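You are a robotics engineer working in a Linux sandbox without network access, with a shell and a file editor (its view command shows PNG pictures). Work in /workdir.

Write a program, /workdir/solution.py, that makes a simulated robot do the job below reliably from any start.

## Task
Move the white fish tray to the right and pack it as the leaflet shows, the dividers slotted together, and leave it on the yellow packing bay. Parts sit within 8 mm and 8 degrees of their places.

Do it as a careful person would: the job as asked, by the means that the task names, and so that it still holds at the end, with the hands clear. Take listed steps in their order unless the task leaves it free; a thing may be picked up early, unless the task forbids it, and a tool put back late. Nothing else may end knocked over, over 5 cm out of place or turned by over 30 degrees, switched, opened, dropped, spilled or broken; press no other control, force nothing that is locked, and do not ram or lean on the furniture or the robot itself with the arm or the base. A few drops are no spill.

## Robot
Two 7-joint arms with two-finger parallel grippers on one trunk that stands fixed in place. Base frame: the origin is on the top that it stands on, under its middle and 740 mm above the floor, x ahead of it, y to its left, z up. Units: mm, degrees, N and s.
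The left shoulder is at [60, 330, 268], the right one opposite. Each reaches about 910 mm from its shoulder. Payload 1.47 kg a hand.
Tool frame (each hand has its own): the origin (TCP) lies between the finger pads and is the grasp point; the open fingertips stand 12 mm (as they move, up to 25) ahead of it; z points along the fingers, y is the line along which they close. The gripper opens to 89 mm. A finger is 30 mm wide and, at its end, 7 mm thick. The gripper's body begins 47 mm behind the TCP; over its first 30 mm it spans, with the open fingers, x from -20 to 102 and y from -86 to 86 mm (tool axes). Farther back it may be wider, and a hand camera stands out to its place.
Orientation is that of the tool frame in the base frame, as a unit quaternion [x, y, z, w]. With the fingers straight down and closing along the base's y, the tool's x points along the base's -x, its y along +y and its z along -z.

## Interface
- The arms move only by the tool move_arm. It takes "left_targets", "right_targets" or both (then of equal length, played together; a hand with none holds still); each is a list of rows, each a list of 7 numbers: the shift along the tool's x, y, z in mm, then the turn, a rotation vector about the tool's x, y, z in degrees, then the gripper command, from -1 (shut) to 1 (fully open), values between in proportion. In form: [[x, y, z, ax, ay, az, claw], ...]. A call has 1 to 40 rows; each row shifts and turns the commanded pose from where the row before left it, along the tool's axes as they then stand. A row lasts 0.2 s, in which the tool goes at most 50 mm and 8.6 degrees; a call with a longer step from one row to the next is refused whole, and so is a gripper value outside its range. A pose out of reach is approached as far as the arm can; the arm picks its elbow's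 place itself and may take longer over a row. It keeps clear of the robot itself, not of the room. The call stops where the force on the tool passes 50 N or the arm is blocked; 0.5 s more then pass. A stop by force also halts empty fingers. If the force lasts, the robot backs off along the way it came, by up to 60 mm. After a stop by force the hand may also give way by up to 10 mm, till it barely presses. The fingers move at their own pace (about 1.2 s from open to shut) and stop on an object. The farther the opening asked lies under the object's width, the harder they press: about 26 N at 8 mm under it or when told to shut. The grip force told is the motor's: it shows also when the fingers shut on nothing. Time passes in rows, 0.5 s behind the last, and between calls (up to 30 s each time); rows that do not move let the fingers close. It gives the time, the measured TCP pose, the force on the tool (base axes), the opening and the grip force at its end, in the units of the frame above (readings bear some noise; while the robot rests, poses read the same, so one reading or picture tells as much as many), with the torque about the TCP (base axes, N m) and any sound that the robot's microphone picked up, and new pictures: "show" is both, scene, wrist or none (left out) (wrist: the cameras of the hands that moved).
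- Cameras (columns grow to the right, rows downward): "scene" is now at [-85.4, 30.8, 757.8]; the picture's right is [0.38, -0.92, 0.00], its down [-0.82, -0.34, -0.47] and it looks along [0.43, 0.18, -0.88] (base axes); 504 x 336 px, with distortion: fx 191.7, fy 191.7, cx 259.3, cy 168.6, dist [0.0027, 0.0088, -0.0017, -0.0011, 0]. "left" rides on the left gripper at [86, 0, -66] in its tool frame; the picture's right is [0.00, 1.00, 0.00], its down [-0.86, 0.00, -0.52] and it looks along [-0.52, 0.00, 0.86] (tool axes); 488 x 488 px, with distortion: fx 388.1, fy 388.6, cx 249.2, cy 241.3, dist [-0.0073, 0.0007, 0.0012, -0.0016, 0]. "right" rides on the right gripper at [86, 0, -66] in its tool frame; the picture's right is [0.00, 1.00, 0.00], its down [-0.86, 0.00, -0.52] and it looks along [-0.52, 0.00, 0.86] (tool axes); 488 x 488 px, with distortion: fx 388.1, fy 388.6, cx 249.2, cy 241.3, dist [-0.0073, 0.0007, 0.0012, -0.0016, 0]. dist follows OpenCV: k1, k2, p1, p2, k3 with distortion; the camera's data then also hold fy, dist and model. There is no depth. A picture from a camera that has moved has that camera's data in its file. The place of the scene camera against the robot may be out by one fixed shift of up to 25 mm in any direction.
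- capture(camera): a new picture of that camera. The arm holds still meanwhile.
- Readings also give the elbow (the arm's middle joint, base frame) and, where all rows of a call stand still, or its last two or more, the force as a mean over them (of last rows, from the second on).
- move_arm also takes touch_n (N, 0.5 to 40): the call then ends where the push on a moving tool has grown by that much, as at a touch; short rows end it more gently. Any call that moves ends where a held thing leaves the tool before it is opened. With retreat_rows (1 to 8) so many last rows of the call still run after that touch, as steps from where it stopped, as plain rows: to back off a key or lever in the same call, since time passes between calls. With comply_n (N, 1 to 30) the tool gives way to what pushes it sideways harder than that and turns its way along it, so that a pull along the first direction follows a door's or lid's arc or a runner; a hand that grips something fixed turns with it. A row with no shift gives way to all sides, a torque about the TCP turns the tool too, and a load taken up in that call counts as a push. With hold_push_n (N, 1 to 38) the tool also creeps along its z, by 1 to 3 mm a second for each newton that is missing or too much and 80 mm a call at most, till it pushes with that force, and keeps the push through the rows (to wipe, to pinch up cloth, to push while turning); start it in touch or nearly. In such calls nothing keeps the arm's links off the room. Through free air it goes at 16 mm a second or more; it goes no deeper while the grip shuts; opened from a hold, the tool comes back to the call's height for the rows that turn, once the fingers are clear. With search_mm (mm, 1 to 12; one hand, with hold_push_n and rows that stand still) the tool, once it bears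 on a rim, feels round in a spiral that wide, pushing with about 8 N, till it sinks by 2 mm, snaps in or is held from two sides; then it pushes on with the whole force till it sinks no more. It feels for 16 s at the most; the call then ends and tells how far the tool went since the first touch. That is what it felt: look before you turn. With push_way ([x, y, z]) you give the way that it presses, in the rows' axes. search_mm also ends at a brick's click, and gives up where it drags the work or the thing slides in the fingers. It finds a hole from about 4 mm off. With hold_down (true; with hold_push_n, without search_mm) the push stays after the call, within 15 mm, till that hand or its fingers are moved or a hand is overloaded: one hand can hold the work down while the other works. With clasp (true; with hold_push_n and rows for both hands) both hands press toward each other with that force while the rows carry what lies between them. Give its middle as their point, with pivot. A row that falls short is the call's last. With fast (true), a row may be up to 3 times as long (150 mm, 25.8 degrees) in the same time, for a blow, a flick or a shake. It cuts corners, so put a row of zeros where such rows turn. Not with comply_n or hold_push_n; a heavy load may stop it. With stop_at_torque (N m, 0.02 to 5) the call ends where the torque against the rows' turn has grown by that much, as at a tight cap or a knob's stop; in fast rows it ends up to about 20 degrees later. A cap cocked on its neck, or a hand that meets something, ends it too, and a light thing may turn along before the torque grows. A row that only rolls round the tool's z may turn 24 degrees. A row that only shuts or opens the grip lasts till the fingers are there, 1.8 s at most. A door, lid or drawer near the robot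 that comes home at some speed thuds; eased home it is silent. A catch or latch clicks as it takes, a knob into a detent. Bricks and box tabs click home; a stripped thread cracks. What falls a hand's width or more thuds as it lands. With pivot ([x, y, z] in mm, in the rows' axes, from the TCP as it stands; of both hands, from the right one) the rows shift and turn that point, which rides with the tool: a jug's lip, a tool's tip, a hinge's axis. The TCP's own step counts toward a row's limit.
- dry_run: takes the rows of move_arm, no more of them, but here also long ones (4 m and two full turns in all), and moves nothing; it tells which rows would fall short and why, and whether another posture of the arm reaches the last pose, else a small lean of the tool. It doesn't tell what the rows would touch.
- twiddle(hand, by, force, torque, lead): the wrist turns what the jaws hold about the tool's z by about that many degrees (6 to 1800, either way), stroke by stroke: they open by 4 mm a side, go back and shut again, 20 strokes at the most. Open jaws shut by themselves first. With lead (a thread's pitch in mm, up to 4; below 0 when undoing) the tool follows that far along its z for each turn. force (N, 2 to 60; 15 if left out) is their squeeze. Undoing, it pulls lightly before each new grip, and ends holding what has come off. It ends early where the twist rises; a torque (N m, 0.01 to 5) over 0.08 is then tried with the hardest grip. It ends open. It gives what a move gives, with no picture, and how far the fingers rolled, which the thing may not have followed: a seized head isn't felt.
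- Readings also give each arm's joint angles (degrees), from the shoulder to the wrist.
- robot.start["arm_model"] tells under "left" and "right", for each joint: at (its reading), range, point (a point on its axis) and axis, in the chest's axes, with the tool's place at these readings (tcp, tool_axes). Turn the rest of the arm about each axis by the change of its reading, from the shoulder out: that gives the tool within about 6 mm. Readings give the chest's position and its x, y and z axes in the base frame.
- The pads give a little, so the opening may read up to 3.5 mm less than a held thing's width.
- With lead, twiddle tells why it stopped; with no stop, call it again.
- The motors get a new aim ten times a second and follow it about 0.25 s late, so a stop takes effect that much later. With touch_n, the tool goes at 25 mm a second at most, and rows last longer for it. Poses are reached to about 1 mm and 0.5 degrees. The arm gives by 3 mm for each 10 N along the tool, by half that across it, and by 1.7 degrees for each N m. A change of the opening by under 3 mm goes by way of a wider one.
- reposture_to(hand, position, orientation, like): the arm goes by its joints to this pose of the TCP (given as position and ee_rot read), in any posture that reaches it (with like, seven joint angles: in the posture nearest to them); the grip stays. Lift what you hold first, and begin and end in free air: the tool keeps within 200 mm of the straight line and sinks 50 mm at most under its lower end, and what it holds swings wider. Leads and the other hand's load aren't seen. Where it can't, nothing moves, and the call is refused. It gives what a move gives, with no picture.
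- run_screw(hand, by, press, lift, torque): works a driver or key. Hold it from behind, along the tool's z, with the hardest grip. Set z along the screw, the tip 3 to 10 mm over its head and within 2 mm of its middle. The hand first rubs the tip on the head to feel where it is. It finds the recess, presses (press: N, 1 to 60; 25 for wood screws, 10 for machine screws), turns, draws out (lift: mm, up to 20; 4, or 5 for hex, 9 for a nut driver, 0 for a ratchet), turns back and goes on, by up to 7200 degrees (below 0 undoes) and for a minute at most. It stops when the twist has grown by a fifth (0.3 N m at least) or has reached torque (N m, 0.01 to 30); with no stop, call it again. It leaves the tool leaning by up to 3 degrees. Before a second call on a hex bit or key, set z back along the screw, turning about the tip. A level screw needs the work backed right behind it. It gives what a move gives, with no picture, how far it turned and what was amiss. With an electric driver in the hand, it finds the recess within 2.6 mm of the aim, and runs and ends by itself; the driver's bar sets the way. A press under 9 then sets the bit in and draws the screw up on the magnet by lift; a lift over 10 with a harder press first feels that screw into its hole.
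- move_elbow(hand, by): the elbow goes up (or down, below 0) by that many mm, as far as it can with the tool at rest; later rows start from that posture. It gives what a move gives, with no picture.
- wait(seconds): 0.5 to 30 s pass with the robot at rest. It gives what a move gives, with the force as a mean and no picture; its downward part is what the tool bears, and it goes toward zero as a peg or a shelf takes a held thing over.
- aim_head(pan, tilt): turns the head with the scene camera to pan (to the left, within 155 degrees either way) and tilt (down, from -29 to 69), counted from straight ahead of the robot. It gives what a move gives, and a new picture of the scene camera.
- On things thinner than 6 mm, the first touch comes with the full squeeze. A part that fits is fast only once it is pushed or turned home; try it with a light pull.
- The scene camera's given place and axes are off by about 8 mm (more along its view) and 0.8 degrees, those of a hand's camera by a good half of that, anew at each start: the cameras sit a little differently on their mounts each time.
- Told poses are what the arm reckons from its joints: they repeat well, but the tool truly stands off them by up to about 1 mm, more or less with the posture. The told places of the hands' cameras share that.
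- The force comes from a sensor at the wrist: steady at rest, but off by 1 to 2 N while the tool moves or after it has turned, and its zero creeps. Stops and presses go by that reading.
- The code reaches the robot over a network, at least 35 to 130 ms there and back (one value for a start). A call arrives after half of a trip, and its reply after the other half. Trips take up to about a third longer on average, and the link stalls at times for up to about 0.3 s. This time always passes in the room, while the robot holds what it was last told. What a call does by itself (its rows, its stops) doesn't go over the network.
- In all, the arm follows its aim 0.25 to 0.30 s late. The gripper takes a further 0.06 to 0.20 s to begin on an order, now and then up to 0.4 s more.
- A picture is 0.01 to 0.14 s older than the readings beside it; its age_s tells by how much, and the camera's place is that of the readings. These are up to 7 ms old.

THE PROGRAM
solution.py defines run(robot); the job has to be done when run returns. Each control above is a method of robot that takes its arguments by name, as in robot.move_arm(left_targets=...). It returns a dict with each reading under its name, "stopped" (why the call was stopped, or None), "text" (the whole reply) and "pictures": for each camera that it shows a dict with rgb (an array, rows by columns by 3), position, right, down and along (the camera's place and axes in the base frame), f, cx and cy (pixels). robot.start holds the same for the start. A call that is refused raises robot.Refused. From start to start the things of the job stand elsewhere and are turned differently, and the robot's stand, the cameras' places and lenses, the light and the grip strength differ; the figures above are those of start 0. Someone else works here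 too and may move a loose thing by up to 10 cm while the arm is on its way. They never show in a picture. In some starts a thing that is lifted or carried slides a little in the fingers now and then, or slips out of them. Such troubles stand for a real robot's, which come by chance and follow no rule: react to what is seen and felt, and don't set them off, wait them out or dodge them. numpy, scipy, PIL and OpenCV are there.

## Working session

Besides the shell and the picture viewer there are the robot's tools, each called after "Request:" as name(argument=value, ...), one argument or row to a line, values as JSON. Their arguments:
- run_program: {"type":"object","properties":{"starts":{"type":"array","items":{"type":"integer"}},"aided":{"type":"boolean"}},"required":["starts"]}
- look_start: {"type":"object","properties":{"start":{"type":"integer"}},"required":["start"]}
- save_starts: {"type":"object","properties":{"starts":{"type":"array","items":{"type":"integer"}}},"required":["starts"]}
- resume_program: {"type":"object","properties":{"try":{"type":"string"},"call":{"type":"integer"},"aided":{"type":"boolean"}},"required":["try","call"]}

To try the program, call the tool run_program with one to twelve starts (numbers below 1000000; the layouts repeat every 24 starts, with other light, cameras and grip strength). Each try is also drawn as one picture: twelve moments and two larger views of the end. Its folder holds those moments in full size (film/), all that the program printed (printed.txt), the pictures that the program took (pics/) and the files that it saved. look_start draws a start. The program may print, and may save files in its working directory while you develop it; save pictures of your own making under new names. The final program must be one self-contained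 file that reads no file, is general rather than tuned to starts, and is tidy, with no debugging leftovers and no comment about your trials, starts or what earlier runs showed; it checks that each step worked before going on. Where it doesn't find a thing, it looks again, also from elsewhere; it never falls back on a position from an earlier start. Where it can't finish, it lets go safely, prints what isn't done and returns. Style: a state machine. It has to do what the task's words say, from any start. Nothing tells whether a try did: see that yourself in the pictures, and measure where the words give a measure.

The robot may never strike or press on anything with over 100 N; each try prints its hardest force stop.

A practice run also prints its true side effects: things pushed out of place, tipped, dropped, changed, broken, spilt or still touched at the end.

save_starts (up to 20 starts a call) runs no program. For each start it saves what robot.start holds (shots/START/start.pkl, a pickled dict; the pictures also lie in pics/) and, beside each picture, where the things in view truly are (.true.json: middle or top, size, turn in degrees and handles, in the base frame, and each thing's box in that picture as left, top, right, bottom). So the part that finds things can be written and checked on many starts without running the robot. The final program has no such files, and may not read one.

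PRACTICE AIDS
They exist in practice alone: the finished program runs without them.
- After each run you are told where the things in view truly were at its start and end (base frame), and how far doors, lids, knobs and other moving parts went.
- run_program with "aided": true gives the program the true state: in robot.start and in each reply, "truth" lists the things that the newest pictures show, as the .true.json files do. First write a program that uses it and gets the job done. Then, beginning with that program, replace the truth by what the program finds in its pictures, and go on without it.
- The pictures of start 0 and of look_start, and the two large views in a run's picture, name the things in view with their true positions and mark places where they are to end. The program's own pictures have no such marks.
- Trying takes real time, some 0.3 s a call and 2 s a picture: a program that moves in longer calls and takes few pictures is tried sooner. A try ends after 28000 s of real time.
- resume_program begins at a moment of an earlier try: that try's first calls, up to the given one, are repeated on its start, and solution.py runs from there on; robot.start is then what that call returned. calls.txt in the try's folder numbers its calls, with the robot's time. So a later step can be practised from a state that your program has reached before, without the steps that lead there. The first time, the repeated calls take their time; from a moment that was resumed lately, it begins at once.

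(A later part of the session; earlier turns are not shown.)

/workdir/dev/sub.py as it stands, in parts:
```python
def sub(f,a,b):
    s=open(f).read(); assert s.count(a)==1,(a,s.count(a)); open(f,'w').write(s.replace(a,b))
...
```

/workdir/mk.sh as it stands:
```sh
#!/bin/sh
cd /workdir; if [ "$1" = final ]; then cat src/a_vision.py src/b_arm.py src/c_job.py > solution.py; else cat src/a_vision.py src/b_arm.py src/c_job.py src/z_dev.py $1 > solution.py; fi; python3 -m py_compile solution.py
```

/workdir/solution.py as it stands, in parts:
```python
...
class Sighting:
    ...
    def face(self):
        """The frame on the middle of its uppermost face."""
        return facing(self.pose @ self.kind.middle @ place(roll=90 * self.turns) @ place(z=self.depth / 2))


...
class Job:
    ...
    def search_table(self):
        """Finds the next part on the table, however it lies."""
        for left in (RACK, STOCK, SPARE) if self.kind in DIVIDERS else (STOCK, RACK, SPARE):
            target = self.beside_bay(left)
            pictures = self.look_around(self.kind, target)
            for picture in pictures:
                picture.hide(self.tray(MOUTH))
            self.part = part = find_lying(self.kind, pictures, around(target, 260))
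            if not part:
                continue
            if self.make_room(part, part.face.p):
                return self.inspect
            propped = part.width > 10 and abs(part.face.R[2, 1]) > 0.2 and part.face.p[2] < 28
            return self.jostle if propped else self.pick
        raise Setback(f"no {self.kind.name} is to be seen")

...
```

```bash
cd /workdir && cat src/z_dev.py && cat dev/mkdrop.py && cat dev/judge.py && cat lg.sh dev/seq.sh dev/brief.sh dev/sub.py && ls dev && ls runs | tail -20
```

```text
# ================= development wrapper (not part of the final program)
import pickle, traceback, time as _time
np.set_printoptions(precision=1, suppress=True, linewidth=220)
_log = open('log.txt', 'w')
def log(*a): print(*a, file=_log, flush=True)
def _pp(p):
    y, r, q = Rotation.from_matrix(p.R).as_euler('ZXY', degrees=True); return str(np.r_[p.p, y, -q, r])
class _Robot:
    def __init__(s, r): s.r = r; s.start = r.start; s.Refused = r.Refused; s.n = 0; s.k = 0; s.last = r.start; s.truth = None; s.state = ''; s.known = {}
    def __getattr__(s, name):
        def call(**kw):
            s.n += 1
            try: r = getattr(s.r, name)(**kw)
            except s.r.Refused as e:
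                log(f'  #{s.n} {name} REFUSED', e); raise
            if name == 'capture':
                s.k += 1; s.truth = r.get('truth'); c = kw['camera']; f = f'snap{s.k:03d}_{c}_{s.state}.pkl'
                pickle.dump({'pic': r['pictures'][c], 'truth': s.truth, 'last': {k: v for k, v in s.last.items() if k != 'pictures'}}, open(f, 'wb'))
                log(f'  #{s.n} {f}')
                for t in s.truth or []:
                    if 'centre' in t:
                        v = np.r_[t['centre'], (t['yaw'] + 45) % 180 - 45, t['tilt']]; K = s.known.setdefault(t['name'], [])
                        if not any(abs(v - k).max() < 1.5 for k in K[-3:]): K.append(v); log('        TRUE', t['name'], v)
            elif name != 'dry_run':
                s.last = r; h = kw.get('hand') or ('left' if 'left_targets' in kw else 'right')
                p = Pose(r[h + '_position'], Rotation.from_quat(r[h + '_ee_rot']).as_matrix() * FLIP)
                log(f'  #{s.n}', name[:4], h[0], len(kw.get(h + '_targets', [])), {k: v for k, v in kw.items() if k.endswith('_n')} or '', r['clock'], _pp(p), 'F', np.array(r[h + '_wrist_force']), 'w', r[h + '_gripper_width'], r[h + '_grip_force'], 'j', np.round(r[h + '_joint angles']).astype(int), ('STOP ' + r['stopped']) if r['stopped'] else '', {k: v for k, v in r.items() if 'sound' in k or 'heard' in k} or '')
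            r = dict(r); r.pop('truth', None)
            return r
        return call
_fit = fit
def fit(sightings, pictures, *a, **k):
    g = [s.pose for s in sightings]; out = _fit(sightings, pictures, *a, **k)
    for s, g in zip(sightings, g):
        e = ''; c = s.pose((0, 0, s.kind.size[2] / 2))
        ts = [t for t in _R.truth or [] if s.kind.name in t['name']]
        if ts:
            t = min(ts, key=lambda t: np.linalg.norm(c - t.get('centre', t.get('top'))))
            e = 'ERR ' + str(np.r_[c - t.get('centre', t.get('top')), (s.pose.yaw - t['yaw'] + (0 if 'top' in t else 90)) % 180 - 90])
        log('      fit', s.kind.name, _pp(s.pose), 'step', g.step_to(s.pose), 'match %.2f view %.2f' % (s.match, s.in_view), e, 'cover %.2f' % s.cover if s.cover else '')
    for c in (a[1] if len(a) > 1 else k.get('cameras', ())): log('      mount', np.round(c.mount, 2).tolist())
    return out
_find_lying = find_lying
def find_lying(kind, pictures, *area):
    global fit
    keep, fit = fit, _fit
    try: s = _find_lying(kind, pictures, *area)
    finally: fit = keep
    log('      LYING', kind.name, s and (_pp(s.pose @ kind.middle), 'tilt %.0f turns %d face tilt %.0f m %.2f' % (s.pose.tilt, s.turns, s.face.tilt, s.match)))
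    return s
def _wrap(name):
    f = getattr(Job, name)
    def g(self):
        _R.state = name; log('STATE', name, 'step', self.step, 'cpu %.0f' % _time.process_time())
        try: return f(self)
        except Exception as e:
            log('SETBACK' if isinstance(e, Setback) else traceback.format_exc(), e); raise
    g.__name__ = name; setattr(Job, name, g)
_names = list(vars(Job))
for _n in _names[_names.index('prepare'):_names.index('finish') + 1]: _wrap(_n)
def run(robot):
    global _R
    _R = _Robot(robot); Job(_R).run()
"""usage: mkdrop.py start:step:distance[:last step] ..."""
import sys,pickle,os
plan={}
for a in sys.argv[1:]:
    s,step,d,*last=map(int,a.split(':'))
    p=pickle.load(open(f'shots/{s}/start.pkl','rb'))
    plan[tuple(p['right_position'])]=(step,d,last[0] if last else max(step,2) if step else 0)
open('/tmp/drop.py','w').write(f'_PLAN={plan}\n'+'''
class _Dropper:
    def __init__(s, r):
        s.r = r; s.start = r.start; s.Refused = r.Refused
        s.step, s.d, s.last = _PLAN[min(_PLAN, key=lambda k: np.linalg.norm(np.array(k) - r.start['right_position']))]; s.gone = 0
    def __getattr__(s, n): return getattr(s.r, n)
    def move_arm(s, **kw):
        rows = kw.get('left_targets')
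        if rows and s.job.left.held and s.job.step == s.step:
            for k, row in enumerate(rows):
                s.gone += np.linalg.norm(row[:3])
                if s.gone >= s.d:
                    s.step = None; claw = row[6]; log('FORCED DROP')
                    s.r.move_arm(left_targets=rows[:k] + [r[:6] + [claw + 0.45] for r in (rows[k:] + [[0] * 7] * 4)[:5]])
                    r = s.r.move_arm(left_targets=[[0] * 6 + [claw]] * 2); r['stopped'] = 'the held thing left the tool (forced)'
                    return r
        return s.r.move_arm(**kw)
def print(*a, **k): __import__('builtins').print(*a, **k) if k or (a[0].startswith('Not') and not 'part' in a[0]) else None
_find_part = Job.find_part
def find_part(self): return self.finish if self.step > _D.last else _find_part(self)
Job.find_part = find_part
def run(robot):
    global _R, _D
    _R = _Robot(robot); _D = _Dropper(_R); _D.job = Job(_D); _D.job.run()
''')
os.system('./mk.sh /tmp/drop.py')
import sys,glob,pickle,re,numpy as np
sys.path[:0]=['/workdir/src']
from a_vision import place
GOAL={'long':[(0,0,56,0)],'short':[(58.4,0,56,90),(-58.4,0,56,90)],'ice':[(0,56.5,33,0),(0,-56.5,33,0)],'salmon':[(116.7,-56.5,36,0),(-116.7,56.5,36,0)],'cod':[(116.7,56.5,36,0),(-116.7,-56.5,36,0)]}
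def judge(things):
    t=[t for t in things if 'tray' in t['name']][0]; T=place(*t['centre'][:2],0,(t['yaw']+90)%180-90); out=[]
    for n,gs in GOAL.items():
        for g in gs:
            c=[(np.linalg.norm(T.inverse()(x['centre'])-g[:3]),max(abs((x['yaw']-T.yaw-g[3]+90)%180-90),x.get('tilt',0))) for x in things if n in x['name']]
            out.append((n,)+min(c,default=(999,0)))
    d=max(o[1] for o in out); a=max(o[2] for o in out)
    return ('OK  ' if d<8 and a<8 else 'FAIL')+f' tray {t["centre"][:2]} {T.yaw:.0f} worst {d:.1f} mm {a:.0f} deg '+' '.join(f'{o[0]}:{o[1]:.0f}/{o[2]:.0f}' for o in out if o[1]>4 or o[2]>4)
if __name__=='__main__':
    for r in sorted(glob.glob(f'/workdir/runs/{sys.argv[1]}_start*'),key=lambda r:int(r.split('start')[-1])):
        f=sorted(glob.glob(r+'/snap*left_inspect.pkl'))
        print(r.split('/')[-1],judge(pickle.load(open(f[-1],'rb'))['truth']) if f else None,'|',open(r+'/printed.txt').read().replace('\n','; ')[:250])
#!/bin/sh
sed 's/stopped in row [0-9]* ([a-z]* hand): //; s/the force on the tool changed by as much as was asked.*/touch/; s/  */ /g; s/\[ /[/g; s/ \]/]/g; s/-0\.\([] ]\)/0\1/g; s/\.\([] ]\)/\1/g'"; s/{'touch_n': \([0-9.]*\)}/t\1/" /workdir/runs/$1/log.txt
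#!/bin/sh
# very short: acting states, setbacks and truths of things out of their usual places
/workdir/lg.sh $1 | awk '/FORCED|SETBACK/{f=1} !f{next} /^STATE (inspect|recover|find_part|search)/{next} /^STATE/{printf "%s%s ",$2,$4} /SETBACK/{printf "<%s> ",substr($0,9,45)} /Error/{print} /TRUE (short|long|salmon|cod|small)/{ if ($0 !~ / (5[5-9]|1[56][0-9]) -?[0-9]+ [0-5]\]/) {s=$0; sub(/.*\[/,"[",s); printf "%s%s ",substr($2,1,2),s}}' | cut -c1-${2:-1500}; echo
#!/bin/sh
# states, setbacks, lying sightings and truths after the first drop
/workdir/lg.sh $1 | awk '/FORCED|left the tool/{c=1} c' | grep -E '^STATE|SETBACK|LYING|TRUE (short|long|salmon|cod|small)|Error' | sed 's/^STATE \([a-z_]*\) step \([0-9]\).*/\1\2/; s/ divider//; s/ portion//; s/; the commanded.*//; s/face tilt/ft/' | head -${2:-40} | tr '\n' ' ' | tr -s ' '; echo; echo
def sub(f,a,b):
    s=open(f).read(); assert s.count(a)==1,(a,s.count(a)); open(f,'w').write(s.replace(a,b))
A,B,C,Z='src/a_vision.py','src/b_arm.py','src/c_job.py','src/z_dev.py'
base.py
base2.py
brief.sh
cam.py
colstat.py
insp.py
judge.py
kin.py
lyset.py
mkdrop.py
mont.py
p1.py
p2.py
proto.py
seq.sh
shape.py
show.sh
slips.sh
sub.py
t0.py
t1.py
t10.py
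t11.py
t12.py
t2.py
t3.py
t4.py
t5.py
t6.py
t7.py
t8.py
t9.py
track.py
vt.py
021_start0
021_start10
021_start12
021_start13
021_start15
021_start16
021_start2
021_start7
022_start0
022_start1
022_start11
022_start14
022_start15
022_start17
022_start3
022_start5
022_start6
022_start8
023_start5
024_start8
```

```bash
cd /workdir && python3 - <<'E'
import sys; sys.path.insert(0,'dev')
from sub import *
sub(C,"propped = part.width > 10 and abs(part.face.R[2, 1]) > 0.2 and part.face.p[2] < 28","propped = part.depth < 10 and abs(part.face.R[2, 1]) > 0.2 and part.face.p[2] < 28")
E
./mk.sh && tail -3 solution.py; grep -h "fit packing bay" runs/01[5-9]*/log.txt runs/02*/log.txt | sed 's/.*match/match/' | sort | awk '{print $2,$4}' | uniq -c | head -30
```

```text
def run(robot):
    global _R
    _R = _Robot(robot); Job(_R).run()
      2 0.06 0.61
      1 0.07 0.55
      1 0.07 0.56
      2 0.07 0.57
     11 0.07 0.58
      4 0.07 0.59
      3 0.07 0.60
      5 0.07 0.61
      1 0.07 0.62
      1 0.08 0.59
      1 0.15 0.52
      1 0.15 0.58
      1 0.16 0.53
      1 0.19 0.60
      1 0.20 0.59
      1 0.22 0.54
      1 0.22 0.56
      1 0.22 0.57
      2 0.22 0.59
      1 0.22 0.60
      1 0.22 0.61
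     10 0.22 0.62
      3 0.22 0.63
      2 0.23 0.51
      1 0.23 0.52
      1 0.23 0.58
      4 0.23 0.59
      4 0.23 0.60
      2 0.23 0.61
      3 0.23 0.62
```

Request:
run_program(
  starts=[114,115,116,117,118,119,120,121,122,123,124,125],
  aided=true,
)

```text
start 114: the program ran to its end; ended at 474 s after 275 calls; force stops 0; side effects: none; picture: runs/025_start114/film.png
truly, at the start (base frame, mm): yellow packing bay top [315.0, 275.0, 0.0], turned 90.0 degrees; white fish tray middle [297.0, -68.0, 55.0], turned 170.0 degrees; long divider middle [338.0, 454.0, 35.0], turned -179.0 degrees; short divider middle [335.0, 505.0, 41.0], turned -180.0 degrees; short divider middle [335.0, 539.0, 41.0], turned -180.0 degrees; salmon portion middle [478.0, 616.0, 15.0], turned -180.0 degrees; cod portion middle [321.0, 698.0, 15.0], turned 175.0 degrees; small ice pack middle [463.0, 709.0, 12.0], turned 163.0 degrees; salmon portion middle [199.0, 609.0, 15.0], turned -167.0 degrees; cod portion middle [357.0, 605.0, 15.0], turned 180.0 degrees; small ice pack middle [190.0, 725.0, 12.0], turned -172.0 degrees; leaflet middle [6.0, 632.0, 133.0], turned 86.0 degrees
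truly, at the end (base frame, mm): yellow packing bay top [315.0, 275.0, 0.0], turned 90.0 degrees; white fish tray middle [344.0, 276.0, 55.0], turned 180.0 degrees; long divider middle [343.0, 278.0, 56.0], turned -179.0 degrees; short divider middle [402.0, 279.0, 56.0], turned -90.0 degrees; short divider middle [284.0, 278.0, 56.0], turned -90.0 degrees; salmon portion middle [461.0, 220.0, 36.0], turned 180.0 degrees; cod portion middle [227.0, 220.0, 36.0], turned 180.0 degrees; small ice pack middle [343.0, 221.0, 33.0], turned 180.0 degrees; salmon portion middle [226.0, 335.0, 36.0], turned -180.0 degrees; cod portion middle [459.0, 334.0, 36.0], turned 180.0 degrees; small ice pack middle [342.0, 333.0, 33.0], turned 180.0 degrees
pick: the fingers have no room beside the cod portion

start 115: the program ran to its end; ended at 1049 s after 573 calls; force stops 0; side effects: none; picture: runs/025_start115/film.png
truly, at the start (base frame, mm): yellow packing bay top [315.0, 275.0, 0.0], turned 90.0 degrees; white fish tray middle [286.0, -24.0, 55.0], turned -174.0 degrees; long divider middle [335.0, 471.0, 41.0], turned -180.0 degrees; short divider middle [335.0, 505.0, 41.0], turned -180.0 degrees; short divider middle [335.0, 539.0, 41.0], turned -180.0 degrees; salmon portion middle [457.0, 608.0, 15.0], turned 169.0 degrees; cod portion middle [336.0, 716.0, 15.0], turned -173.0 degrees; small ice pack middle [480.0, 704.0, 12.0], turned 180.0 degrees; salmon portion middle [162.0, 620.0, 15.0], turned 177.0 degrees; cod portion middle [335.0, 624.0, 15.0], turned -175.0 degrees; small ice pack middle [194.0, 733.0, 12.0], turned -179.0 degrees; leaflet middle [-12.0, 633.0, 133.0], turned 87.0 degrees
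truly, at the end (base frame, mm): yellow packing bay top [315.0, 275.0, 0.0], turned 90.0 degrees; white fish tray middle [343.0, 277.0, 55.0], turned 180.0 degrees; long divider middle [343.0, 277.0, 56.0], turned -1.0 degrees; short divider middle [401.0, 277.0, 56.0], turned -90.0 degrees; short divider middle [285.0, 278.0, 56.0], turned -90.0 degrees; salmon portion middle [459.0, 219.0, 36.0], turned -180.0 degrees; cod portion middle [229.0, 222.0, 36.0], turned 180.0 degrees; small ice pack middle [342.0, 220.0, 33.0], turned 180.0 degrees; salmon portion middle [226.0, 331.0, 36.0], turned -179.0 degrees; cod portion middle [461.0, 332.0, 36.0], turned -179.0 degrees; small ice pack middle [344.0, 331.0, 33.0], turned 179.0 degrees
slot_in: the long divider has slid too far in the fingers
slot_in: the long divider has slid too far in the fingers
recover: stopped in row 1 (left hand): the held thing left the tool; the commanded pose is now the measured one
pick: the fingers missed the long divider
pick: stopped in row 8 (left hand): the held thing left the tool; the commanded pose is now the measured one
hand_over: stopped in row 17 (left hand): the held thing left the tool; the commanded pose is now the measured one
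pick: stopped in row 9 (left hand): the held thing left the tool; the commanded pose is now the measured one
slot_in: the short divider does not go home
pick: stopped in row 4 (left hand): the held thing left the tool; the commanded pose is now the measured one
pick: the fingers missed the salmon portion
pick: the cod portion slipped out
recover: stopped in row 1 (left hand): the held thing left the tool; the commanded pose is now the measured one

start 116: the program ran to its end; ended at 424 s after 240 calls; force stops 0; side effects: none; picture: runs/025_start116/film.png
truly, at the start (base frame, mm): yellow packing bay top [315.0, 275.0, 0.0], turned 90.0 degrees; white fish tray middle [286.0, -63.0, 55.0], turned 167.0 degrees; long divider middle [335.0, 471.0, 41.0], turned -180.0 degrees; short divider middle [335.0, 505.0, 41.0], turned -180.0 degrees; short divider middle [335.0, 539.0, 41.0], turned -180.0 degrees; salmon portion middle [466.0, 594.0, 15.0], turned 170.0 degrees; cod portion middle [320.0, 696.0, 15.0], turned 167.0 degrees; small ice pack middle [457.0, 724.0, 12.0], turned -167.0 degrees; salmon portion middle [200.0, 610.0, 15.0], turned -177.0 degrees; cod portion middle [329.0, 611.0, 15.0], turned 176.0 degrees; small ice pack middle [194.0, 715.0, 12.0], turned -180.0 degrees; leaflet middle [16.0, 652.0, 133.0], turned 94.0 degrees
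truly, at the end (base frame, mm): yellow packing bay top [315.0, 275.0, 0.0], turned 90.0 degrees; white fish tray middle [343.0, 277.0, 55.0], turned -180.0 degrees; long divider middle [343.0, 277.0, 56.0], turned -179.0 degrees; short divider middle [401.0, 278.0, 56.0], turned -90.0 degrees; short divider middle [284.0, 277.0, 56.0], turned -90.0 degrees; salmon portion middle [459.0, 221.0, 36.0], turned -180.0 degrees; cod portion middle [225.0, 220.0, 36.0], turned 179.0 degrees; small ice pack middle [342.0, 222.0, 33.0], turned -180.0 degrees; salmon portion middle [225.0, 333.0, 36.0], turned 180.0 degrees; cod portion middle [460.0, 333.0, 36.0], turned -180.0 degrees; small ice pack middle [343.0, 333.0, 33.0], turned 180.0 degrees

start 117: the program ran to its end; ended at 485 s after 290 calls; force stops 0; side effects: none; picture: runs/025_start117/film.png
truly, at the start (base frame, mm): yellow packing bay top [315.0, 275.0, 0.0], turned 90.0 degrees; white fish tray middle [306.0, -7.0, 55.0], turned -178.0 degrees; long divider middle [329.0, 456.0, 35.0], turned 180.0 degrees; short divider middle [335.0, 505.0, 41.0], turned -180.0 degrees; short divider middle [335.0, 539.0, 41.0], turned -180.0 degrees; salmon portion middle [492.0, 594.0, 15.0], turned 175.0 degrees; cod portion middle [335.0, 730.0, 15.0], turned -167.0 degrees; small ice pack middle [478.0, 729.0, 12.0], turned -178.0 degrees; salmon portion middle [212.0, 607.0, 15.0], turned -178.0 degrees; cod portion middle [348.0, 616.0, 15.0], turned 177.0 degrees; small ice pack middle [209.0, 697.0, 12.0], turned 176.0 degrees; leaflet middle [35.0, 634.0, 133.0], turned 91.0 degrees
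truly, at the end (base frame, mm): white fish tray middle [342.0, 277.0, 55.0], turned -180.0 degrees; long divider middle [341.0, 277.0, 56.0], turned 180.0 degrees; short divider middle [399.0, 277.0, 56.0], turned -90.0 degrees; short divider middle [282.0, 278.0, 56.0], turned -90.0 degrees; salmon portion middle [458.0, 221.0, 36.0], turned 179.0 degrees; cod portion middle [223.0, 220.0, 36.0], turned 179.0 degrees; small ice pack middle [341.0, 333.0, 33.0], turned 180.0 degrees; salmon portion middle [226.0, 332.0, 36.0], turned -180.0 degrees; cod portion middle [458.0, 333.0, 36.0], turned -178.0 degrees; small ice pack middle [339.0, 222.0, 33.0], turned 180.0 degrees

start 118: the program ran to its end; ended at 473 s after 260 calls; force stops 0; side effects: none; picture: runs/025_start118/film.png
truly, at the start (base frame, mm): yellow packing bay top [315.0, 275.0, 0.0], turned 90.0 degrees; white fish tray middle [336.0, 43.0, 55.0], turned 178.0 degrees; long divider middle [345.0, 451.0, 35.0], turned -175.0 degrees; short divider middle [335.0, 505.0, 41.0], turned -180.0 degrees; short divider middle [335.0, 539.0, 41.0], turned -180.0 degrees; salmon portion middle [487.0, 600.0, 15.0], turned 168.0 degrees; cod portion middle [340.0, 716.0, 15.0], turned 166.0 degrees; small ice pack middle [487.0, 705.0, 12.0], turned 173.0 degrees; salmon portion middle [207.0, 619.0, 15.0], turned -178.0 degrees; cod portion middle [357.0, 615.0, 15.0], turned -174.0 degrees; small ice pack middle [208.0, 737.0, 12.0], turned -161.0 degrees; leaflet middle [35.0, 636.0, 133.0], turned 90.0 degrees
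truly, at the end (base frame, mm): yellow packing bay top [315.0, 275.0, 0.0], turned 90.0 degrees; white fish tray middle [342.0, 278.0, 55.0], turned -180.0 degrees; long divider middle [342.0, 278.0, 56.0], turned -180.0 degrees; short divider middle [400.0, 278.0, 56.0], turned -90.0 degrees; short divider middle [283.0, 278.0, 56.0], turned -90.0 degrees; salmon portion middle [459.0, 223.0, 36.0], turned 180.0 degrees; cod portion middle [225.0, 220.0, 36.0], turned 180.0 degrees; small ice pack middle [342.0, 221.0, 33.0], turned 180.0 degrees; salmon portion middle [225.0, 333.0, 36.0], turned -179.0 degrees; cod portion middle [456.0, 335.0, 36.0], turned 180.0 degrees; small ice pack middle [342.0, 334.0, 33.0], turned -180.0 degrees

start 119: the program ran to its end; ended at 434 s after 241 calls; force stops 0; side effects: none; picture: runs/025_start119/film.png
truly, at the start (base frame, mm): yellow packing bay top [365.0, 275.0, 0.0], turned 90.0 degrees; white fish tray middle [293.0, -87.0, 55.0], turned 179.0 degrees; long divider middle [385.0, 471.0, 41.0], turned -180.0 degrees; short divider middle [385.0, 505.0, 41.0], turned -180.0 degrees; short divider middle [385.0, 539.0, 41.0], turned -180.0 degrees; salmon portion middle [512.0, 606.0, 15.0], turned 179.0 degrees; cod portion middle [391.0, 721.0, 15.0], turned -178.0 degrees; small ice pack middle [522.0, 732.0, 12.0], turned 174.0 degrees; salmon portion middle [250.0, 595.0, 15.0], turned -175.0 degrees; cod portion middle [389.0, 629.0, 15.0], turned -170.0 degrees; small ice pack middle [270.0, 732.0, 12.0], turned 176.0 degrees; leaflet middle [73.0, 628.0, 133.0], turned 92.0 degrees
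truly, at the end (base frame, mm): yellow packing bay top [365.0, 275.0, 0.0], turned 90.0 degrees; white fish tray middle [362.0, 277.0, 55.0], turned -180.0 degrees; long divider middle [363.0, 279.0, 56.0], turned -179.0 degrees; short divider middle [421.0, 280.0, 56.0], turned -90.0 degrees; short divider middle [304.0, 278.0, 56.0], turned -90.0 degrees; salmon portion middle [479.0, 221.0, 36.0], turned 179.0 degrees; cod portion middle [246.0, 220.0, 36.0], turned 180.0 degrees; small ice pack middle [365.0, 334.0, 33.0], turned 179.0 degrees; salmon portion middle [247.0, 333.0, 36.0], turned 180.0 degrees; cod portion middle [480.0, 335.0, 36.0], turned 180.0 degrees; small ice pack middle [363.0, 221.0, 33.0], turned 179.0 degrees

start 120: the program ran to its end; ended at 450 s after 258 calls; force stops 0; side effects: none; picture: runs/025_start120/film.png
truly, at the start (base frame, mm): yellow packing bay top [315.0, 275.0, 0.0], turned 90.0 degrees; white fish tray middle [318.0, -71.0, 55.0], turned -171.0 degrees; long divider middle [336.0, 452.0, 35.0], turned -177.0 degrees; short divider middle [335.0, 505.0, 41.0], turned -180.0 degrees; short divider middle [335.0, 539.0, 41.0], turned -180.0 degrees; salmon portion middle [475.0, 602.0, 15.0], turned 172.0 degrees; cod portion middle [322.0, 745.0, 15.0], turned -171.0 degrees; small ice pack middle [459.0, 733.0, 12.0], turned 160.0 degrees; salmon portion middle [177.0, 612.0, 15.0], turned -178.0 degrees; cod portion middle [340.0, 609.0, 15.0], turned -168.0 degrees; small ice pack middle [184.0, 740.0, 12.0], turned -176.0 degrees; leaflet middle [3.0, 650.0, 133.0], turned 91.0 degrees
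truly, at the end (base frame, mm): yellow packing bay top [315.0, 275.0, 0.0], turned 90.0 degrees; white fish tray middle [345.0, 277.0, 55.0], turned 180.0 degrees; long divider middle [344.0, 280.0, 56.0], turned 180.0 degrees; short divider middle [402.0, 279.0, 56.0], turned -91.0 degrees; short divider middle [285.0, 280.0, 56.0], turned -90.0 degrees; salmon portion middle [461.0, 217.0, 36.0], turned 180.0 degrees; cod portion middle [228.0, 222.0, 36.0], turned -180.0 degrees; small ice pack middle [345.0, 220.0, 33.0], turned -179.0 degrees; salmon portion middle [228.0, 334.0, 36.0], turned -180.0 degrees; cod portion middle [462.0, 332.0, 36.0], turned 180.0 degrees; small ice pack middle [346.0, 334.0, 33.0], turned 179.0 degrees

start 121: the program ran to its end; ended at 492 s after 266 calls; force stops 0; side effects: none; picture: runs/025_start121/film.png
truly, at the start (base frame, mm): yellow packing bay top [315.0, 275.0, 0.0], turned 90.0 degrees; white fish tray middle [288.0, -43.0, 55.0], turned -164.0 degrees; long divider middle [335.0, 471.0, 41.0], turned -180.0 degrees; short divider middle [335.0, 505.0, 41.0], turned -180.0 degrees; short divider middle [335.0, 539.0, 41.0], turned -180.0 degrees; salmon portion middle [451.0, 602.0, 15.0], turned 175.0 degrees; cod portion middle [337.0, 719.0, 15.0], turned 175.0 degrees; small ice pack middle [461.0, 693.0, 12.0], turned 174.0 degrees; salmon portion middle [189.0, 593.0, 15.0], turned -169.0 degrees; cod portion middle [317.0, 635.0, 15.0], turned 177.0 degrees; small ice pack middle [212.0, 726.0, 12.0], turned -175.0 degrees; leaflet middle [1.0, 631.0, 133.0], turned 88.0 degrees
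truly, at the end (base frame, mm): white fish tray middle [341.0, 277.0, 55.0], turned -180.0 degrees; long divider middle [340.0, 275.0, 56.0], turned -180.0 degrees; short divider middle [281.0, 275.0, 56.0], turned -89.0 degrees; short divider middle [399.0, 275.0, 56.0], turned -89.0 degrees; salmon portion middle [459.0, 220.0, 36.0], turned -179.0 degrees; cod portion middle [225.0, 218.0, 36.0], turned 180.0 degrees; small ice pack middle [342.0, 219.0, 33.0], turned -180.0 degrees; salmon portion middle [222.0, 330.0, 36.0], turned -179.0 degrees; cod portion middle [458.0, 331.0, 36.0], turned -179.0 degrees; small ice pack middle [341.0, 332.0, 33.0], turned -179.0 degrees
lay_in: stopped in row 7 (left hand): the held thing left the tool; the commanded pose is now the measured one

start 122: the program ran to its end; ended at 586 s after 305 calls; force stops 0; side effects: none; picture: runs/025_start122/film.png
truly, at the start (base frame, mm): yellow packing bay top [365.0, 225.0, 0.0], turned 90.0 degrees; white fish tray middle [290.0, -37.0, 55.0], turned 163.0 degrees; long divider middle [380.0, 395.0, 35.0], turned -179.0 degrees; short divider middle [385.0, 455.0, 41.0], turned -180.0 degrees; short divider middle [385.0, 489.0, 41.0], turned -180.0 degrees; salmon portion middle [533.0, 555.0, 15.0], turned -178.0 degrees; cod portion middle [374.0, 650.0, 15.0], turned 179.0 degrees; small ice pack middle [508.0, 693.0, 12.0], turned 162.0 degrees; salmon portion middle [254.0, 562.0, 15.0], turned -175.0 degrees; cod portion middle [381.0, 563.0, 15.0], turned 177.0 degrees; small ice pack middle [257.0, 685.0, 12.0], turned 178.0 degrees; leaflet middle [69.0, 607.0, 133.0], turned 86.0 degrees
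truly, at the end (base frame, mm): yellow packing bay top [365.0, 225.0, 0.0], turned 90.0 degrees; white fish tray middle [365.0, 227.0, 55.0], turned 180.0 degrees; long divider middle [366.0, 225.0, 56.0], turned 180.0 degrees; short divider middle [307.0, 225.0, 56.0], turned -90.0 degrees; short divider middle [424.0, 224.0, 56.0], turned -90.0 degrees; salmon portion middle [481.0, 173.0, 36.0], turned -180.0 degrees; cod portion middle [249.0, 171.0, 36.0], turned 180.0 degrees; small ice pack middle [364.0, 286.0, 33.0], turned 179.0 degrees; salmon portion middle [247.0, 283.0, 36.0], turned -179.0 degrees; cod portion middle [481.0, 283.0, 36.0], turned -180.0 degrees; small ice pack middle [364.0, 169.0, 33.0], turned 179.0 degrees
pick: stopped in row 1 (left hand): the held thing left the tool; the commanded pose is now the measured one
pick: stopped in row 4 (left hand): the held thing left the tool; the commanded pose is now the measured one

start 123: the program ran to its end; ended at 509 s after 281 calls; force stops 0; side effects: none; picture: runs/025_start123/film.png
truly, at the start (base frame, mm): yellow packing bay top [315.0, 275.0, 0.0], turned 90.0 degrees; white fish tray middle [301.0, 62.0, 55.0], turned -168.0 degrees; long divider middle [335.0, 471.0, 41.0], turned -180.0 degrees; short divider middle [335.0, 505.0, 41.0], turned -180.0 degrees; short divider middle [335.0, 539.0, 41.0], turned -180.0 degrees; salmon portion middle [486.0, 612.0, 15.0], turned 168.0 degrees; cod portion middle [334.0, 737.0, 15.0], turned 167.0 degrees; small ice pack middle [482.0, 705.0, 12.0], turned 178.0 degrees; salmon portion middle [189.0, 606.0, 15.0], turned 173.0 degrees; cod portion middle [318.0, 606.0, 15.0], turned -179.0 degrees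; small ice pack middle [203.0, 714.0, 12.0], turned -143.0 degrees; leaflet middle [1.0, 665.0, 133.0], turned 96.0 degrees
truly, at the end (base frame, mm): white fish tray middle [341.0, 277.0, 55.0], turned 180.0 degrees; long divider middle [341.0, 275.0, 56.0], turned 180.0 degrees; short divider middle [399.0, 275.0, 56.0], turned -90.0 degrees; short divider middle [282.0, 275.0, 56.0], turned -90.0 degrees; salmon portion middle [458.0, 219.0, 36.0], turned -180.0 degrees; cod portion middle [223.0, 220.0, 36.0], turned 179.0 degrees; small ice pack middle [341.0, 219.0, 33.0], turned -179.0 degrees; salmon portion middle [223.0, 332.0, 36.0], turned -179.0 degrees; cod portion middle [457.0, 333.0, 36.0], turned -180.0 degrees; small ice pack middle [341.0, 332.0, 33.0], turned -180.0 degrees
slot_in: the long divider has slid too far in the fingers
slot_in: the long divider has slid too far in the fingers

start 124: the program ran to its end; ended at 455 s after 257 calls; force stops 0; side effects: none; picture: runs/025_start124/film.png
truly, at the start (base frame, mm): yellow packing bay top [315.0, 275.0, 0.0], turned 90.0 degrees; white fish tray middle [335.0, 68.0, 55.0], turned 178.0 degrees; long divider middle [341.0, 452.0, 35.0], turned -179.0 degrees; short divider middle [335.0, 505.0, 41.0], turned -180.0 degrees; short divider middle [335.0, 539.0, 41.0], turned -180.0 degrees; salmon portion middle [460.0, 605.0, 15.0], turned 177.0 degrees; cod portion middle [339.0, 735.0, 15.0], turned -167.0 degrees; small ice pack middle [481.0, 724.0, 12.0], turned 159.0 degrees; salmon portion middle [191.0, 609.0, 15.0], turned -179.0 degrees; cod portion middle [325.0, 625.0, 15.0], turned -177.0 degrees; small ice pack middle [195.0, 719.0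, 12.0], turned -160.0 degrees; leaflet middle [2.0, 664.0, 133.0], turned 97.0 degrees
truly, at the end (base frame, mm): white fish tray middle [342.0, 276.0, 55.0], turned -180.0 degrees; long divider middle [341.0, 277.0, 56.0], turned -180.0 degrees; short divider middle [399.0, 278.0, 56.0], turned -90.0 degrees; short divider middle [282.0, 277.0, 56.0], turned -90.0 degrees; salmon portion middle [459.0, 219.0, 36.0], turned 179.0 degrees; cod portion middle [224.0, 219.0, 36.0], turned 180.0 degrees; small ice pack middle [342.0, 332.0, 33.0], turned 180.0 degrees; salmon portion middle [227.0, 331.0, 36.0], turned -179.0 degrees; cod portion middle [459.0, 333.0, 36.0], turned -180.0 degrees; small ice pack middle [342.0, 219.0, 33.0], turned -180.0 degrees

start 125: the program ran to its end; ended at 458 s after 257 calls; force stops 0; side effects: none; picture: runs/025_start125/film.png
truly, at the start (base frame, mm): yellow packing bay top [365.0, 275.0, 0.0], turned 90.0 degrees; white fish tray middle [336.0, -58.0, 55.0], turned -164.0 degrees; long divider middle [385.0, 471.0, 41.0], turned -180.0 degrees; short divider middle [385.0, 505.0, 41.0], turned -180.0 degrees; short divider middle [385.0, 539.0, 41.0], turned -180.0 degrees; salmon portion middle [515.0, 614.0, 15.0], turned -177.0 degrees; cod portion middle [372.0, 726.0, 15.0], turned 171.0 degrees; small ice pack middle [528.0, 722.0, 12.0], turned 155.0 degrees; salmon portion middle [233.0, 610.0, 15.0], turned -180.0 degrees; cod portion middle [361.0, 602.0, 15.0], turned 180.0 degrees; small ice pack middle [230.0, 731.0, 12.0], turned 170.0 degrees; leaflet middle [40.0, 638.0, 133.0], turned 94.0 degrees
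truly, at the end (base frame, mm): yellow packing bay top [365.0, 275.0, 0.0], turned 90.0 degrees; white fish tray middle [366.0, 277.0, 55.0], turned -180.0 degrees; long divider middle [367.0, 274.0, 56.0], turned -180.0 degrees; short divider middle [426.0, 274.0, 56.0], turned -90.0 degrees; short divider middle [308.0, 273.0, 56.0], turned -90.0 degrees; salmon portion middle [484.0, 219.0, 36.0], turned 180.0 degrees; cod portion middle [249.0, 218.0, 36.0], turned 180.0 degrees; small ice pack middle [367.0, 331.0, 33.0], turned -180.0 degrees; salmon portion middle [249.0, 333.0, 36.0], turned -179.0 degrees; cod portion middle [483.0, 332.0, 36.0], turned -178.0 degrees; small ice pack middle [365.0, 219.0, 33.0], turned 180.0 degrees
pick: the fingers have no room beside the salmon portion
```

```bash
cd /workdir && python3 dev/judge.py 025 | cut -c1-110; dev/seq.sh 025_start115 3000; ./lg.sh 025_start115 | awk '/^STATE pick step 0/{c++} c==1' | head -60 | cut -c1-230
```

```text
025_start114 OK   tray [344.0, 276.0] 0 worst 3.0 mm 1 deg  | pick: the fingers have no room beside the cod po
025_start115 OK   tray [343.0, 277.0] 0 worst 3.1 mm 1 deg  | slot_in: the long divider has slid too far in th
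025_start116 OK   tray [343.0, 277.0] 0 worst 1.8 mm 1 deg  | 
025_start117 OK   tray [342.0, 277.0] 0 worst 3.4 mm 2 deg  | 
025_start118 OK   tray [342.0, 278.0] 0 worst 2.7 mm 1 deg  | 
025_start119 OK   tray [362.0, 277.0] 0 worst 3.1 mm 1 deg  | 
025_start120 OK   tray [345.0, 277.0] 0 worst 3.6 mm 1 deg  | 
025_start121 OK   tray [341.0, 277.0] 0 worst 4.2 mm 1 deg salmon:4/1 | lay_in: stopped in row 7 (left hand): 
025_start122 OK   tray [365.0, 227.0] 0 worst 3.1 mm 1 deg  | pick: stopped in row 1 (left hand): the held thi
025_start123 OK   tray [341.0, 277.0] 0 worst 2.1 mm 1 deg  | slot_in: the long divider has slid too far in th
025_start124 OK   tray [342.0, 276.0] 0 worst 2.4 mm 1 deg  | 
025_start125 OK   tray [366.0, 277.0] 0 worst 4.0 mm 2 deg short:4/0 | pick: the fingers have no room beside t
<the long divider has slid too far in the fing> slot_in0 lo[342 282 79 18 39] <the long divider has slid too far in the fing> <the held thing left the tool; the commanded p> lo[346 263 23 22 90] pick0 <the fingers missed the long divider> lo[347 261 23 22 90] pick0 jostle0 lo[342 287 23 22 90] move_tray0 lo[351 249 23 22 90] lo[344 266 23 22 90] pick0 <the held thing left the tool; the commanded p> lo[349 272 23 25 90] pick0 hand_over0 <the held thing left the tool; the commanded p> lo[361 19 2 28 90] move_tray0 lo[360 16 2 27 90] pick0 <the held thing left the tool; the commanded p> lo[358 25 2 30 90] pick0 hand_over0 set_aside0 lo[341 -65 35 0 0] pick0 slot_in0 approach1 pick1 slot_in1 <the short divider does not go home> slot_in1 sh[345 279 151 20 7] sh[335 539 41 0 0] approach2 pick2 slot_in2 approach3 pick3 lay_in3 sm[343 223 141 0 4] sm[343 222 52 0 4] sm[343 221 33 0 0] sm[194 733 12 1 0] approach4 pick4 <the held thing left the tool; the commanded p> sm[194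 732 12 5 0] pick4 lay_in4 sm[343 333 145 0 2] sm[343 221 33 0 0] sm[344 333 60 0 1] sm[343 223 33 0 0] sm[344 334 33 0 0] move_tray4 sm[350 203 33 0 0] sm[351 314 33 -1 0] sm[342 220 34 0 0] sm[344 331 33 -1 0] approach5 pick5 <the fingers missed the salmon portion> sa[491 677 15 -9 0] approach5 pick5 lay_in5 sa[460 220 144 0 4] sa[459 220 44 0 4] sa[162 620 15 -3 0] sa[459 219 36 0 0] approach6 pick6 lay_in6 sa[226 330 144 0 4] sa[226 330 54 0 4] sa[226 331 36 1 0] sa[459 219 36 0 0] approach7 pick7 lay_in7 co[463 332 144 0 4] co[461 332 49 0 4] co[461 332 36 1 0] co[336 716 15 7 0] approach8 pick8 <the cod portion slipped out> <the held thing left the tool; the commanded p> co[333 740 15 47 0] pick8 lay_in8 co[228 221 140 0 4] co[461 332 36 1 0] co[229 223 51 0 3] co[229 222 36 0 0] finish8 

STATE pick step 0 cpu 4
 #44 move l 13 t4.0 73.6 [335.7 471.6 113.4 0.2 0.2 0.3] F [-0.1 0 0.1] w 17.7 0.0 j [-43 -22 17 158 9 43 -34] 
 #45 move l 12 t4.0 76.6 [333.6 468.9 78.5 -0.1 0 -0.1] F [-0.3 0.2 0] w 17.7 0.0 j [-43 -16 17 161 8 35 -33] 
 #46 move l 2 78.2 [333.9 469.6 78.5 0 -0.5 0] F [-0.7 3.1 -0.1] w 4.1 25.6 j [-43 -15 18 160 8 35 -32] 
 #47 move l 4 79.6 [334.4 469.3 104.1 -0.1 -0.2 -0.5] F [-0.3 0.1 -0.5] w 4.1 25.4 j [-42 -20 16 159 9 41 -34] 
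 #48 move l 5 81.2 [333 469 203.9 -0.1 -0.2 0] F [-0.3 0.1 -0.9] w 4.1 26.1 j [-43 -32 14 149 8 62 -34] 
STATE slot_in step 0 cpu 4
 #49 move l 9 83.6 [341.2 275.7 199.7 19.8 -0.9 0] F [-0.1 0.2 -0.3] w 4.1 25.3 j [-32 -44 37 151 27 70 6] 
 #50 snap016_right_slot_in.pkl
 TRUE long divider [341 278 146 20 3]
 fit fish tray [341.9 275.9 0 -0.1 0 0] step [0.1 0.1 0 0 0 0] match 0.69 view 1.00 ERR [-1.1 -1.1 0 -0.1] 
 fit long divider [339.3 276.9 110.6 20 -0.6 1.6] step [-4.4 1.7 -0.2 1.5 0.2 0.2] match 0.75 view 1.00 ERR [-1 -1.9 -0.4 0] cover 0.98
SETBACK the long divider has slid too far in the fingers
STATE recover step 0 cpu 5
 #51 move l 2 84.9 [341.2 275.8 199.6 19.8 -0.9 0] F [0 0.3 -0.3] w 4.1 26.1 j [-32 -44 37 151 27 70 6] 
 #52 move l 1 85.7 [341.3 275.9 200.3 19.8 -0.9 0] F [-0.1 0 -0.3] w 4.1 25.5 j [-32 -44 37 151 27 70 6] 
STATE slot_in step 0 cpu 5
 #53 move l 1 86.5 [342.8 275.7 214.2 19.9 -0.1 0.1] F [-0.2 0 -0.1] w 0.0 22.7 j [-32 -46 36 150 26 72 6] 
 #54 snap017_right_slot_in.pkl
 TRUE long divider [342 282 79 18 39]
 fit fish tray [341.9 275.9 0 0 0 0] step [-0.1 -0.1 0 0 0 0] match 0.65 view 1.00 ERR [-1.1 -1.1 0 0] 
 fit long divider [343 275.4 115.8 19.9 0.2 -0.7] step [-4 -0.6 -2.7 -0.8 0 0] match 0.92 view 1.00 ERR [0.7 -6.3 71.8 1.9] cover 0.99
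SETBACK the long divider has slid too far in the fingers
STATE recover step 0 cpu 5
 #55 move l 2 87.5 [342.7 275.8 213.8 19.9 -0.1 0.1] F [-0.1 -0.1 -0.1] w 0.0 22.8 j [-32 -45 36 150 26 72 6] STOP the held thing left the tool; the commanded pose is now the measured one 
SETBACK the held thing left the tool; the commanded pose is now the measured one
STATE recover step 0 cpu 5
 #56 move l 2 88.5 [342.8 275.8 213.9 19.9 -0.1 0.1] F [-0.2 0.2 -0.3] w 0.0 22.9 j [-32 -45 36 150 26 72 6] 
 #57 repo r 0 91.6 [329.8 -420.2 330.1 0.1 -0.1 0] F [-0.1 0.6 0.2] w 88.7 0.0 j [-17 -38 -1 133 0 85 -18] 
STATE inspect step 0 cpu 5
 #58 move l 6 93.4 [368.8 276.2 420.9 0 22 0.2] F [0.7 0.1 -0.1] w 88.4 0.1 j [-26 -53 20 130 20 79 -10] 
 #59 snap018_left_inspect.pkl
 TRUE long divider [346 263 23 22 90]
 fit fish tray [341.9 275.9 0 -0.1 0 0] step [0 0 0 0 0 0] match 0.93 view 1.00 ERR [-1.1 -1.1 0 -0.1] 
 #60 move r 14 97.0 [474.4 29.6 349.8 -62.3 -22.1 0.1] F [-0.2 0.3 -0.1] w 88.7 0.1 j [-2 14 39 87 14 79 96] 
 #61 snap019_right_inspect.pkl
 fit fish tray [341.9 275.9 0 -0.1 0 0] step [0 0 0 0 0 0] match 0.86 view 1.00 ERR [-1.1 -1.1 0 -0.1] 
 mount [7.18, -3.57, 7.38, -0.57, -0.13, -0.73]
 fit long divider [341.9 276.1 18.2 0.1 0 0] step [0 0.2 -2.8 0 0 0.2] match 0.03 view 0.96 ERR [-4.1 13.1 30.2 -21.9] 
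 fit short divider [400.3 275.8 21 89.9 0 0] step [0 0 0 0 0 0] match 0.00 view 0.86 ERR [65.3 -229.2 15 89.9] 
 fit short divider [283.5 275.9 21 89.9 0 0] step [0 0 0 0 0 0] match 0.00 view 0.86 ERR [-51.5 -229.1 15 89.9] 
 fit ice pack [341.8 219.4 21 -0.1 0 0] step [0 0 0 0 0 0] match 0.00 view 1.00 ERR [-138.2 -484.6 21 -0.1] 
 fit ice pack [342 332.4 21 -0.1 0 0] step [0 0 0 0 0 0] match 0.00 view 1.00 ERR [-138 -371.6 21 -0.1] 
 fit salmon portion [458.5 219.2 21 -0.1 0 0] step [0 0 0 0 0 0] match 0.00 view 1.00 ERR [1.5 -388.8 21 10.9] 
 fit salmon portion [225.3 332.5 21 -0.1 0 0] step [0 0 0 0 0 0] match 0.00 view 1.00 ERR [63.3 -287.5 21 2.9] 
 fit cod portion [460.4 327.1 21 20.8 0 0] step [1.7 -5.1 0 0 0 20.9] match 0.12 view 1.00 ERR [125.4 -296.9 21 15.8] 
 fit cod portion [205.8 224.3 21 18.6 0 0] step [-19.3 4.7 0 0 0 18.7] match 0.21 view 1.00 ERR [-129.2 -399.7 21 13.6] 
STATE search_tray step 0 cpu 6
 #62 repo l 0 99.2 [336.4 275.5 380.5 0 25.9 0] F [0.9 0.1 -0.2] w 88.4 0.1 j [15 -60 1 144 -6 70 16] 
 #63 snap020_left_search_tray.pkl
 #64 move l 10 101.9 [381.4 359.7 350 65 10.2 -0.1] F [-0.5 0.4 -0.4] w 88.4 0.0 j [-11 -35 9 129 -4 80 62] 
 #65 snap021_left_search_tray.pkl
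 #66 repo r 0 105.0 [330 -420.4 329.8 -0.2 0 0] F [-0.1 0.3 0.2] w 88.7 0.0 j [-17 -38 -1 133 0 85 -18] 
 #67 move l 16 108.8 [385.8 232.4 355.1 -45.1 15 -0.2] F [0.8 0.6 -0.4] w 88.4 0.0 j [25 -38 -10 133 1 72 -28] 
 #68 snap022_left_search_tray.pkl
 LYING long divider ('[345 262.1 23 12.2 9.8 -89.4]', 'tilt 89 turns 1 face tilt 1 m 0.94')
```

```bash
cd /workdir && ./lg.sh 025_start123 | awk '/^STATE pick step 0/{c++} c==1' | head -34 | cut -c1-200; cat dev/slips.sh; grep -l "slid too far" runs/*/printed.txt
```

```text
STATE pick step 0 cpu 5
 #42 move l 14 t4.0 72.1 [330.8 471.2 114.8 0.1 0.1 0.5] F [-0.1 0.2 0.1] w 17.7 0.0 j [-42 -23 16 159 9 43 -34] 
 #43 move l 13 t4.0 75.3 [331 470.2 78.1 0.1 0.2 0] F [0.1 -0.2 0] w 17.7 0.1 j [-43 -16 17 161 8 34 -33] 
 #44 move l 2 77.7 [331.2 470.3 78.1 0 -0.2 -0.2] F [0.2 0.6 0.2] w 4.1 25.7 j [-43 -16 17 161 8 35 -33] 
 #45 move l 4 79.2 [330.9 470.2 102.7 0.1 -0.2 -0.3] F [-0.1 -0.2 -0.4] w 4.1 25.8 j [-42 -20 16 160 8 41 -34] 
 #46 move l 5 80.8 [330.6 469.9 204.3 0.1 0 -0.1] F [-0.3 0.2 -0.2] w 4.1 25.8 j [-43 -33 14 150 9 62 -35] 
STATE slot_in step 0 cpu 5
 #47 move l 9 83.2 [341.6 276.3 198.9 19.6 -0.1 -0.5] F [-0.1 0 -0.1] w 4.1 26.1 j [-32 -45 37 152 28 69 5] 
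 #48 snap015_right_slot_in.pkl
 TRUE long divider [345 278 145 20 1]
 fit fish tray [341.1 276 0 0.1 0 0] step [0 0 0 0 0 0] match 0.68 view 1.00 ERR [0.1 -1 0 0.1] 
 fit long divider [345.1 277.6 109.1 19.7 0.4 1.1] step [-4.4 0.5 0 1.3 -0.4 0.1] match 0.83 view 1.00 ERR [0.1 -1.2 -0.9 -0.3] cover 0.98
SETBACK the long divider has slid too far in the fingers
STATE recover step 0 cpu 5
 #49 move l 2 84.7 [341.1 277 198.7 19.6 -0.1 -0.5] F [0.1 0.1 -0.3] w 4.1 26.1 j [-32 -45 37 152 28 69 5] 
 #50 move l 1 85.5 [341.4 276.8 200.6 19.6 -0.1 -0.5] F [-0.1 -0.2 -0.1] w 4.1 25.5 j [-32 -45 37 152 28 70 5] 
STATE slot_in step 0 cpu 5
 #51 move l 1 86.3 [338.6 274.8 214.6 20 -0.7 0] F [0.3 -0.1 -0.3] w 4.1 25.0 j [-32 -46 36 150 27 73 6] 
 #52 snap016_right_slot_in.pkl
 TRUE long divider [342 277 161 20 1]
 fit fish tray [341.1 275.9 0 0.1 0 0] step [0 0 0 0 0 0] match 0.65 view 1.00 ERR [0.1 -1.1 0 0.1] 
 fit long divider [341.3 276.1 124.6 20.1 0 1.7] step [-4.1 0.1 0.3 1.5 -0.7 0.1] match 0.88 view 1.00 ERR [-0.3 -1.8 -1.4 0.1] cover 0.98
SETBACK the long divider has slid too far in the fingers
STATE recover step 0 cpu 5
 #53 move l 2 87.7 [338.6 274.9 214.4 20 -0.7 0] F [0.3 0.1 -0.4] w 4.1 26.4 j [-32 -46 36 150 27 73 6] 
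STATE set_aside step 0 cpu 5
 #54 repo r 0 91.5 [330.5 -419.8 329.4 0.2 0.1 0] F [-0.1 -0.1 0.1] w 88.7 0.1 j [-18 -38 -1 134 0 84 -18] 
 #55 move l 19 95.9 [340.7 -66.3 165.6 0.5 -0.5 -0.5] F [-0.3 0 -0.1] w 4.1 25.7 j [-53 -32 98 117 37 63 28] 
 #56 move l 1 96.7 [337.5 -65.6 164.7 -0.3 -0.7 0.1] F [0.4 -0.3 -0.3] w 4.1 25.7 j [-52 -32 98 117 37 64 28] 
 #57 move l 1 97.6 [338.9 -66.3 165.9 0.2 -0.5 -0.5] F [-0.1 -0.2 -0.2] w 4.1 25.9 j [-52 -32 98 117 37 63 28] 
 #58 move l 40 t5 106.4 [338 -66.5 88.9 -0.3 -0.3 0] F [0.2 0 0.1] w 4.1 25.7 j [-60 -38 109 121 45 55 23] STOP touch
 #59 move l 8 t5 107.7 [338.3 -66.4 88.9 -0.2 -0.3 -0.3] F [-0.3 -0.1 0.6] w 4.1 25.9 j [-60 -37 109 121 45 54 23] STOP touch
 #60 move l 2 109.2 [337.8 -66.3 88.7 -0.3 -0.6 0.1] F [-0.2 0.3 0.6] w 8.0 0.1 j [-60 -38 109 121 45 55 23] 
 #61 move l 2 110.4 [337.8 -66.3 88.7 -0.2 -0.6 0.1] F [0 0.2 0.7] w 18.0 0.0 j [-60 -38 109 121 45 55 23] 
#!/bin/sh
for d in /workdir/runs/$1_start*; do r=$(basename $d); /workdir/lg.sh $r | sed 's/ j \[[^]]*\]//; s/; the commanded.*//' | awk -v r=$r '/^STATE/{st=$2" "$4} /move/{ if (/left the tool/) {print r, st; print prev; print; n=1; k=0}; prev=$0} n&&/TRUE/&&!/leaflet/{print; if(++k>2)n=0} /STATE (slot|lay)/{n=0}'; done
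runs/018_start113/printed.txt
runs/019_start12/printed.txt
runs/025_start115/printed.txt
runs/025_start123/printed.txt
```

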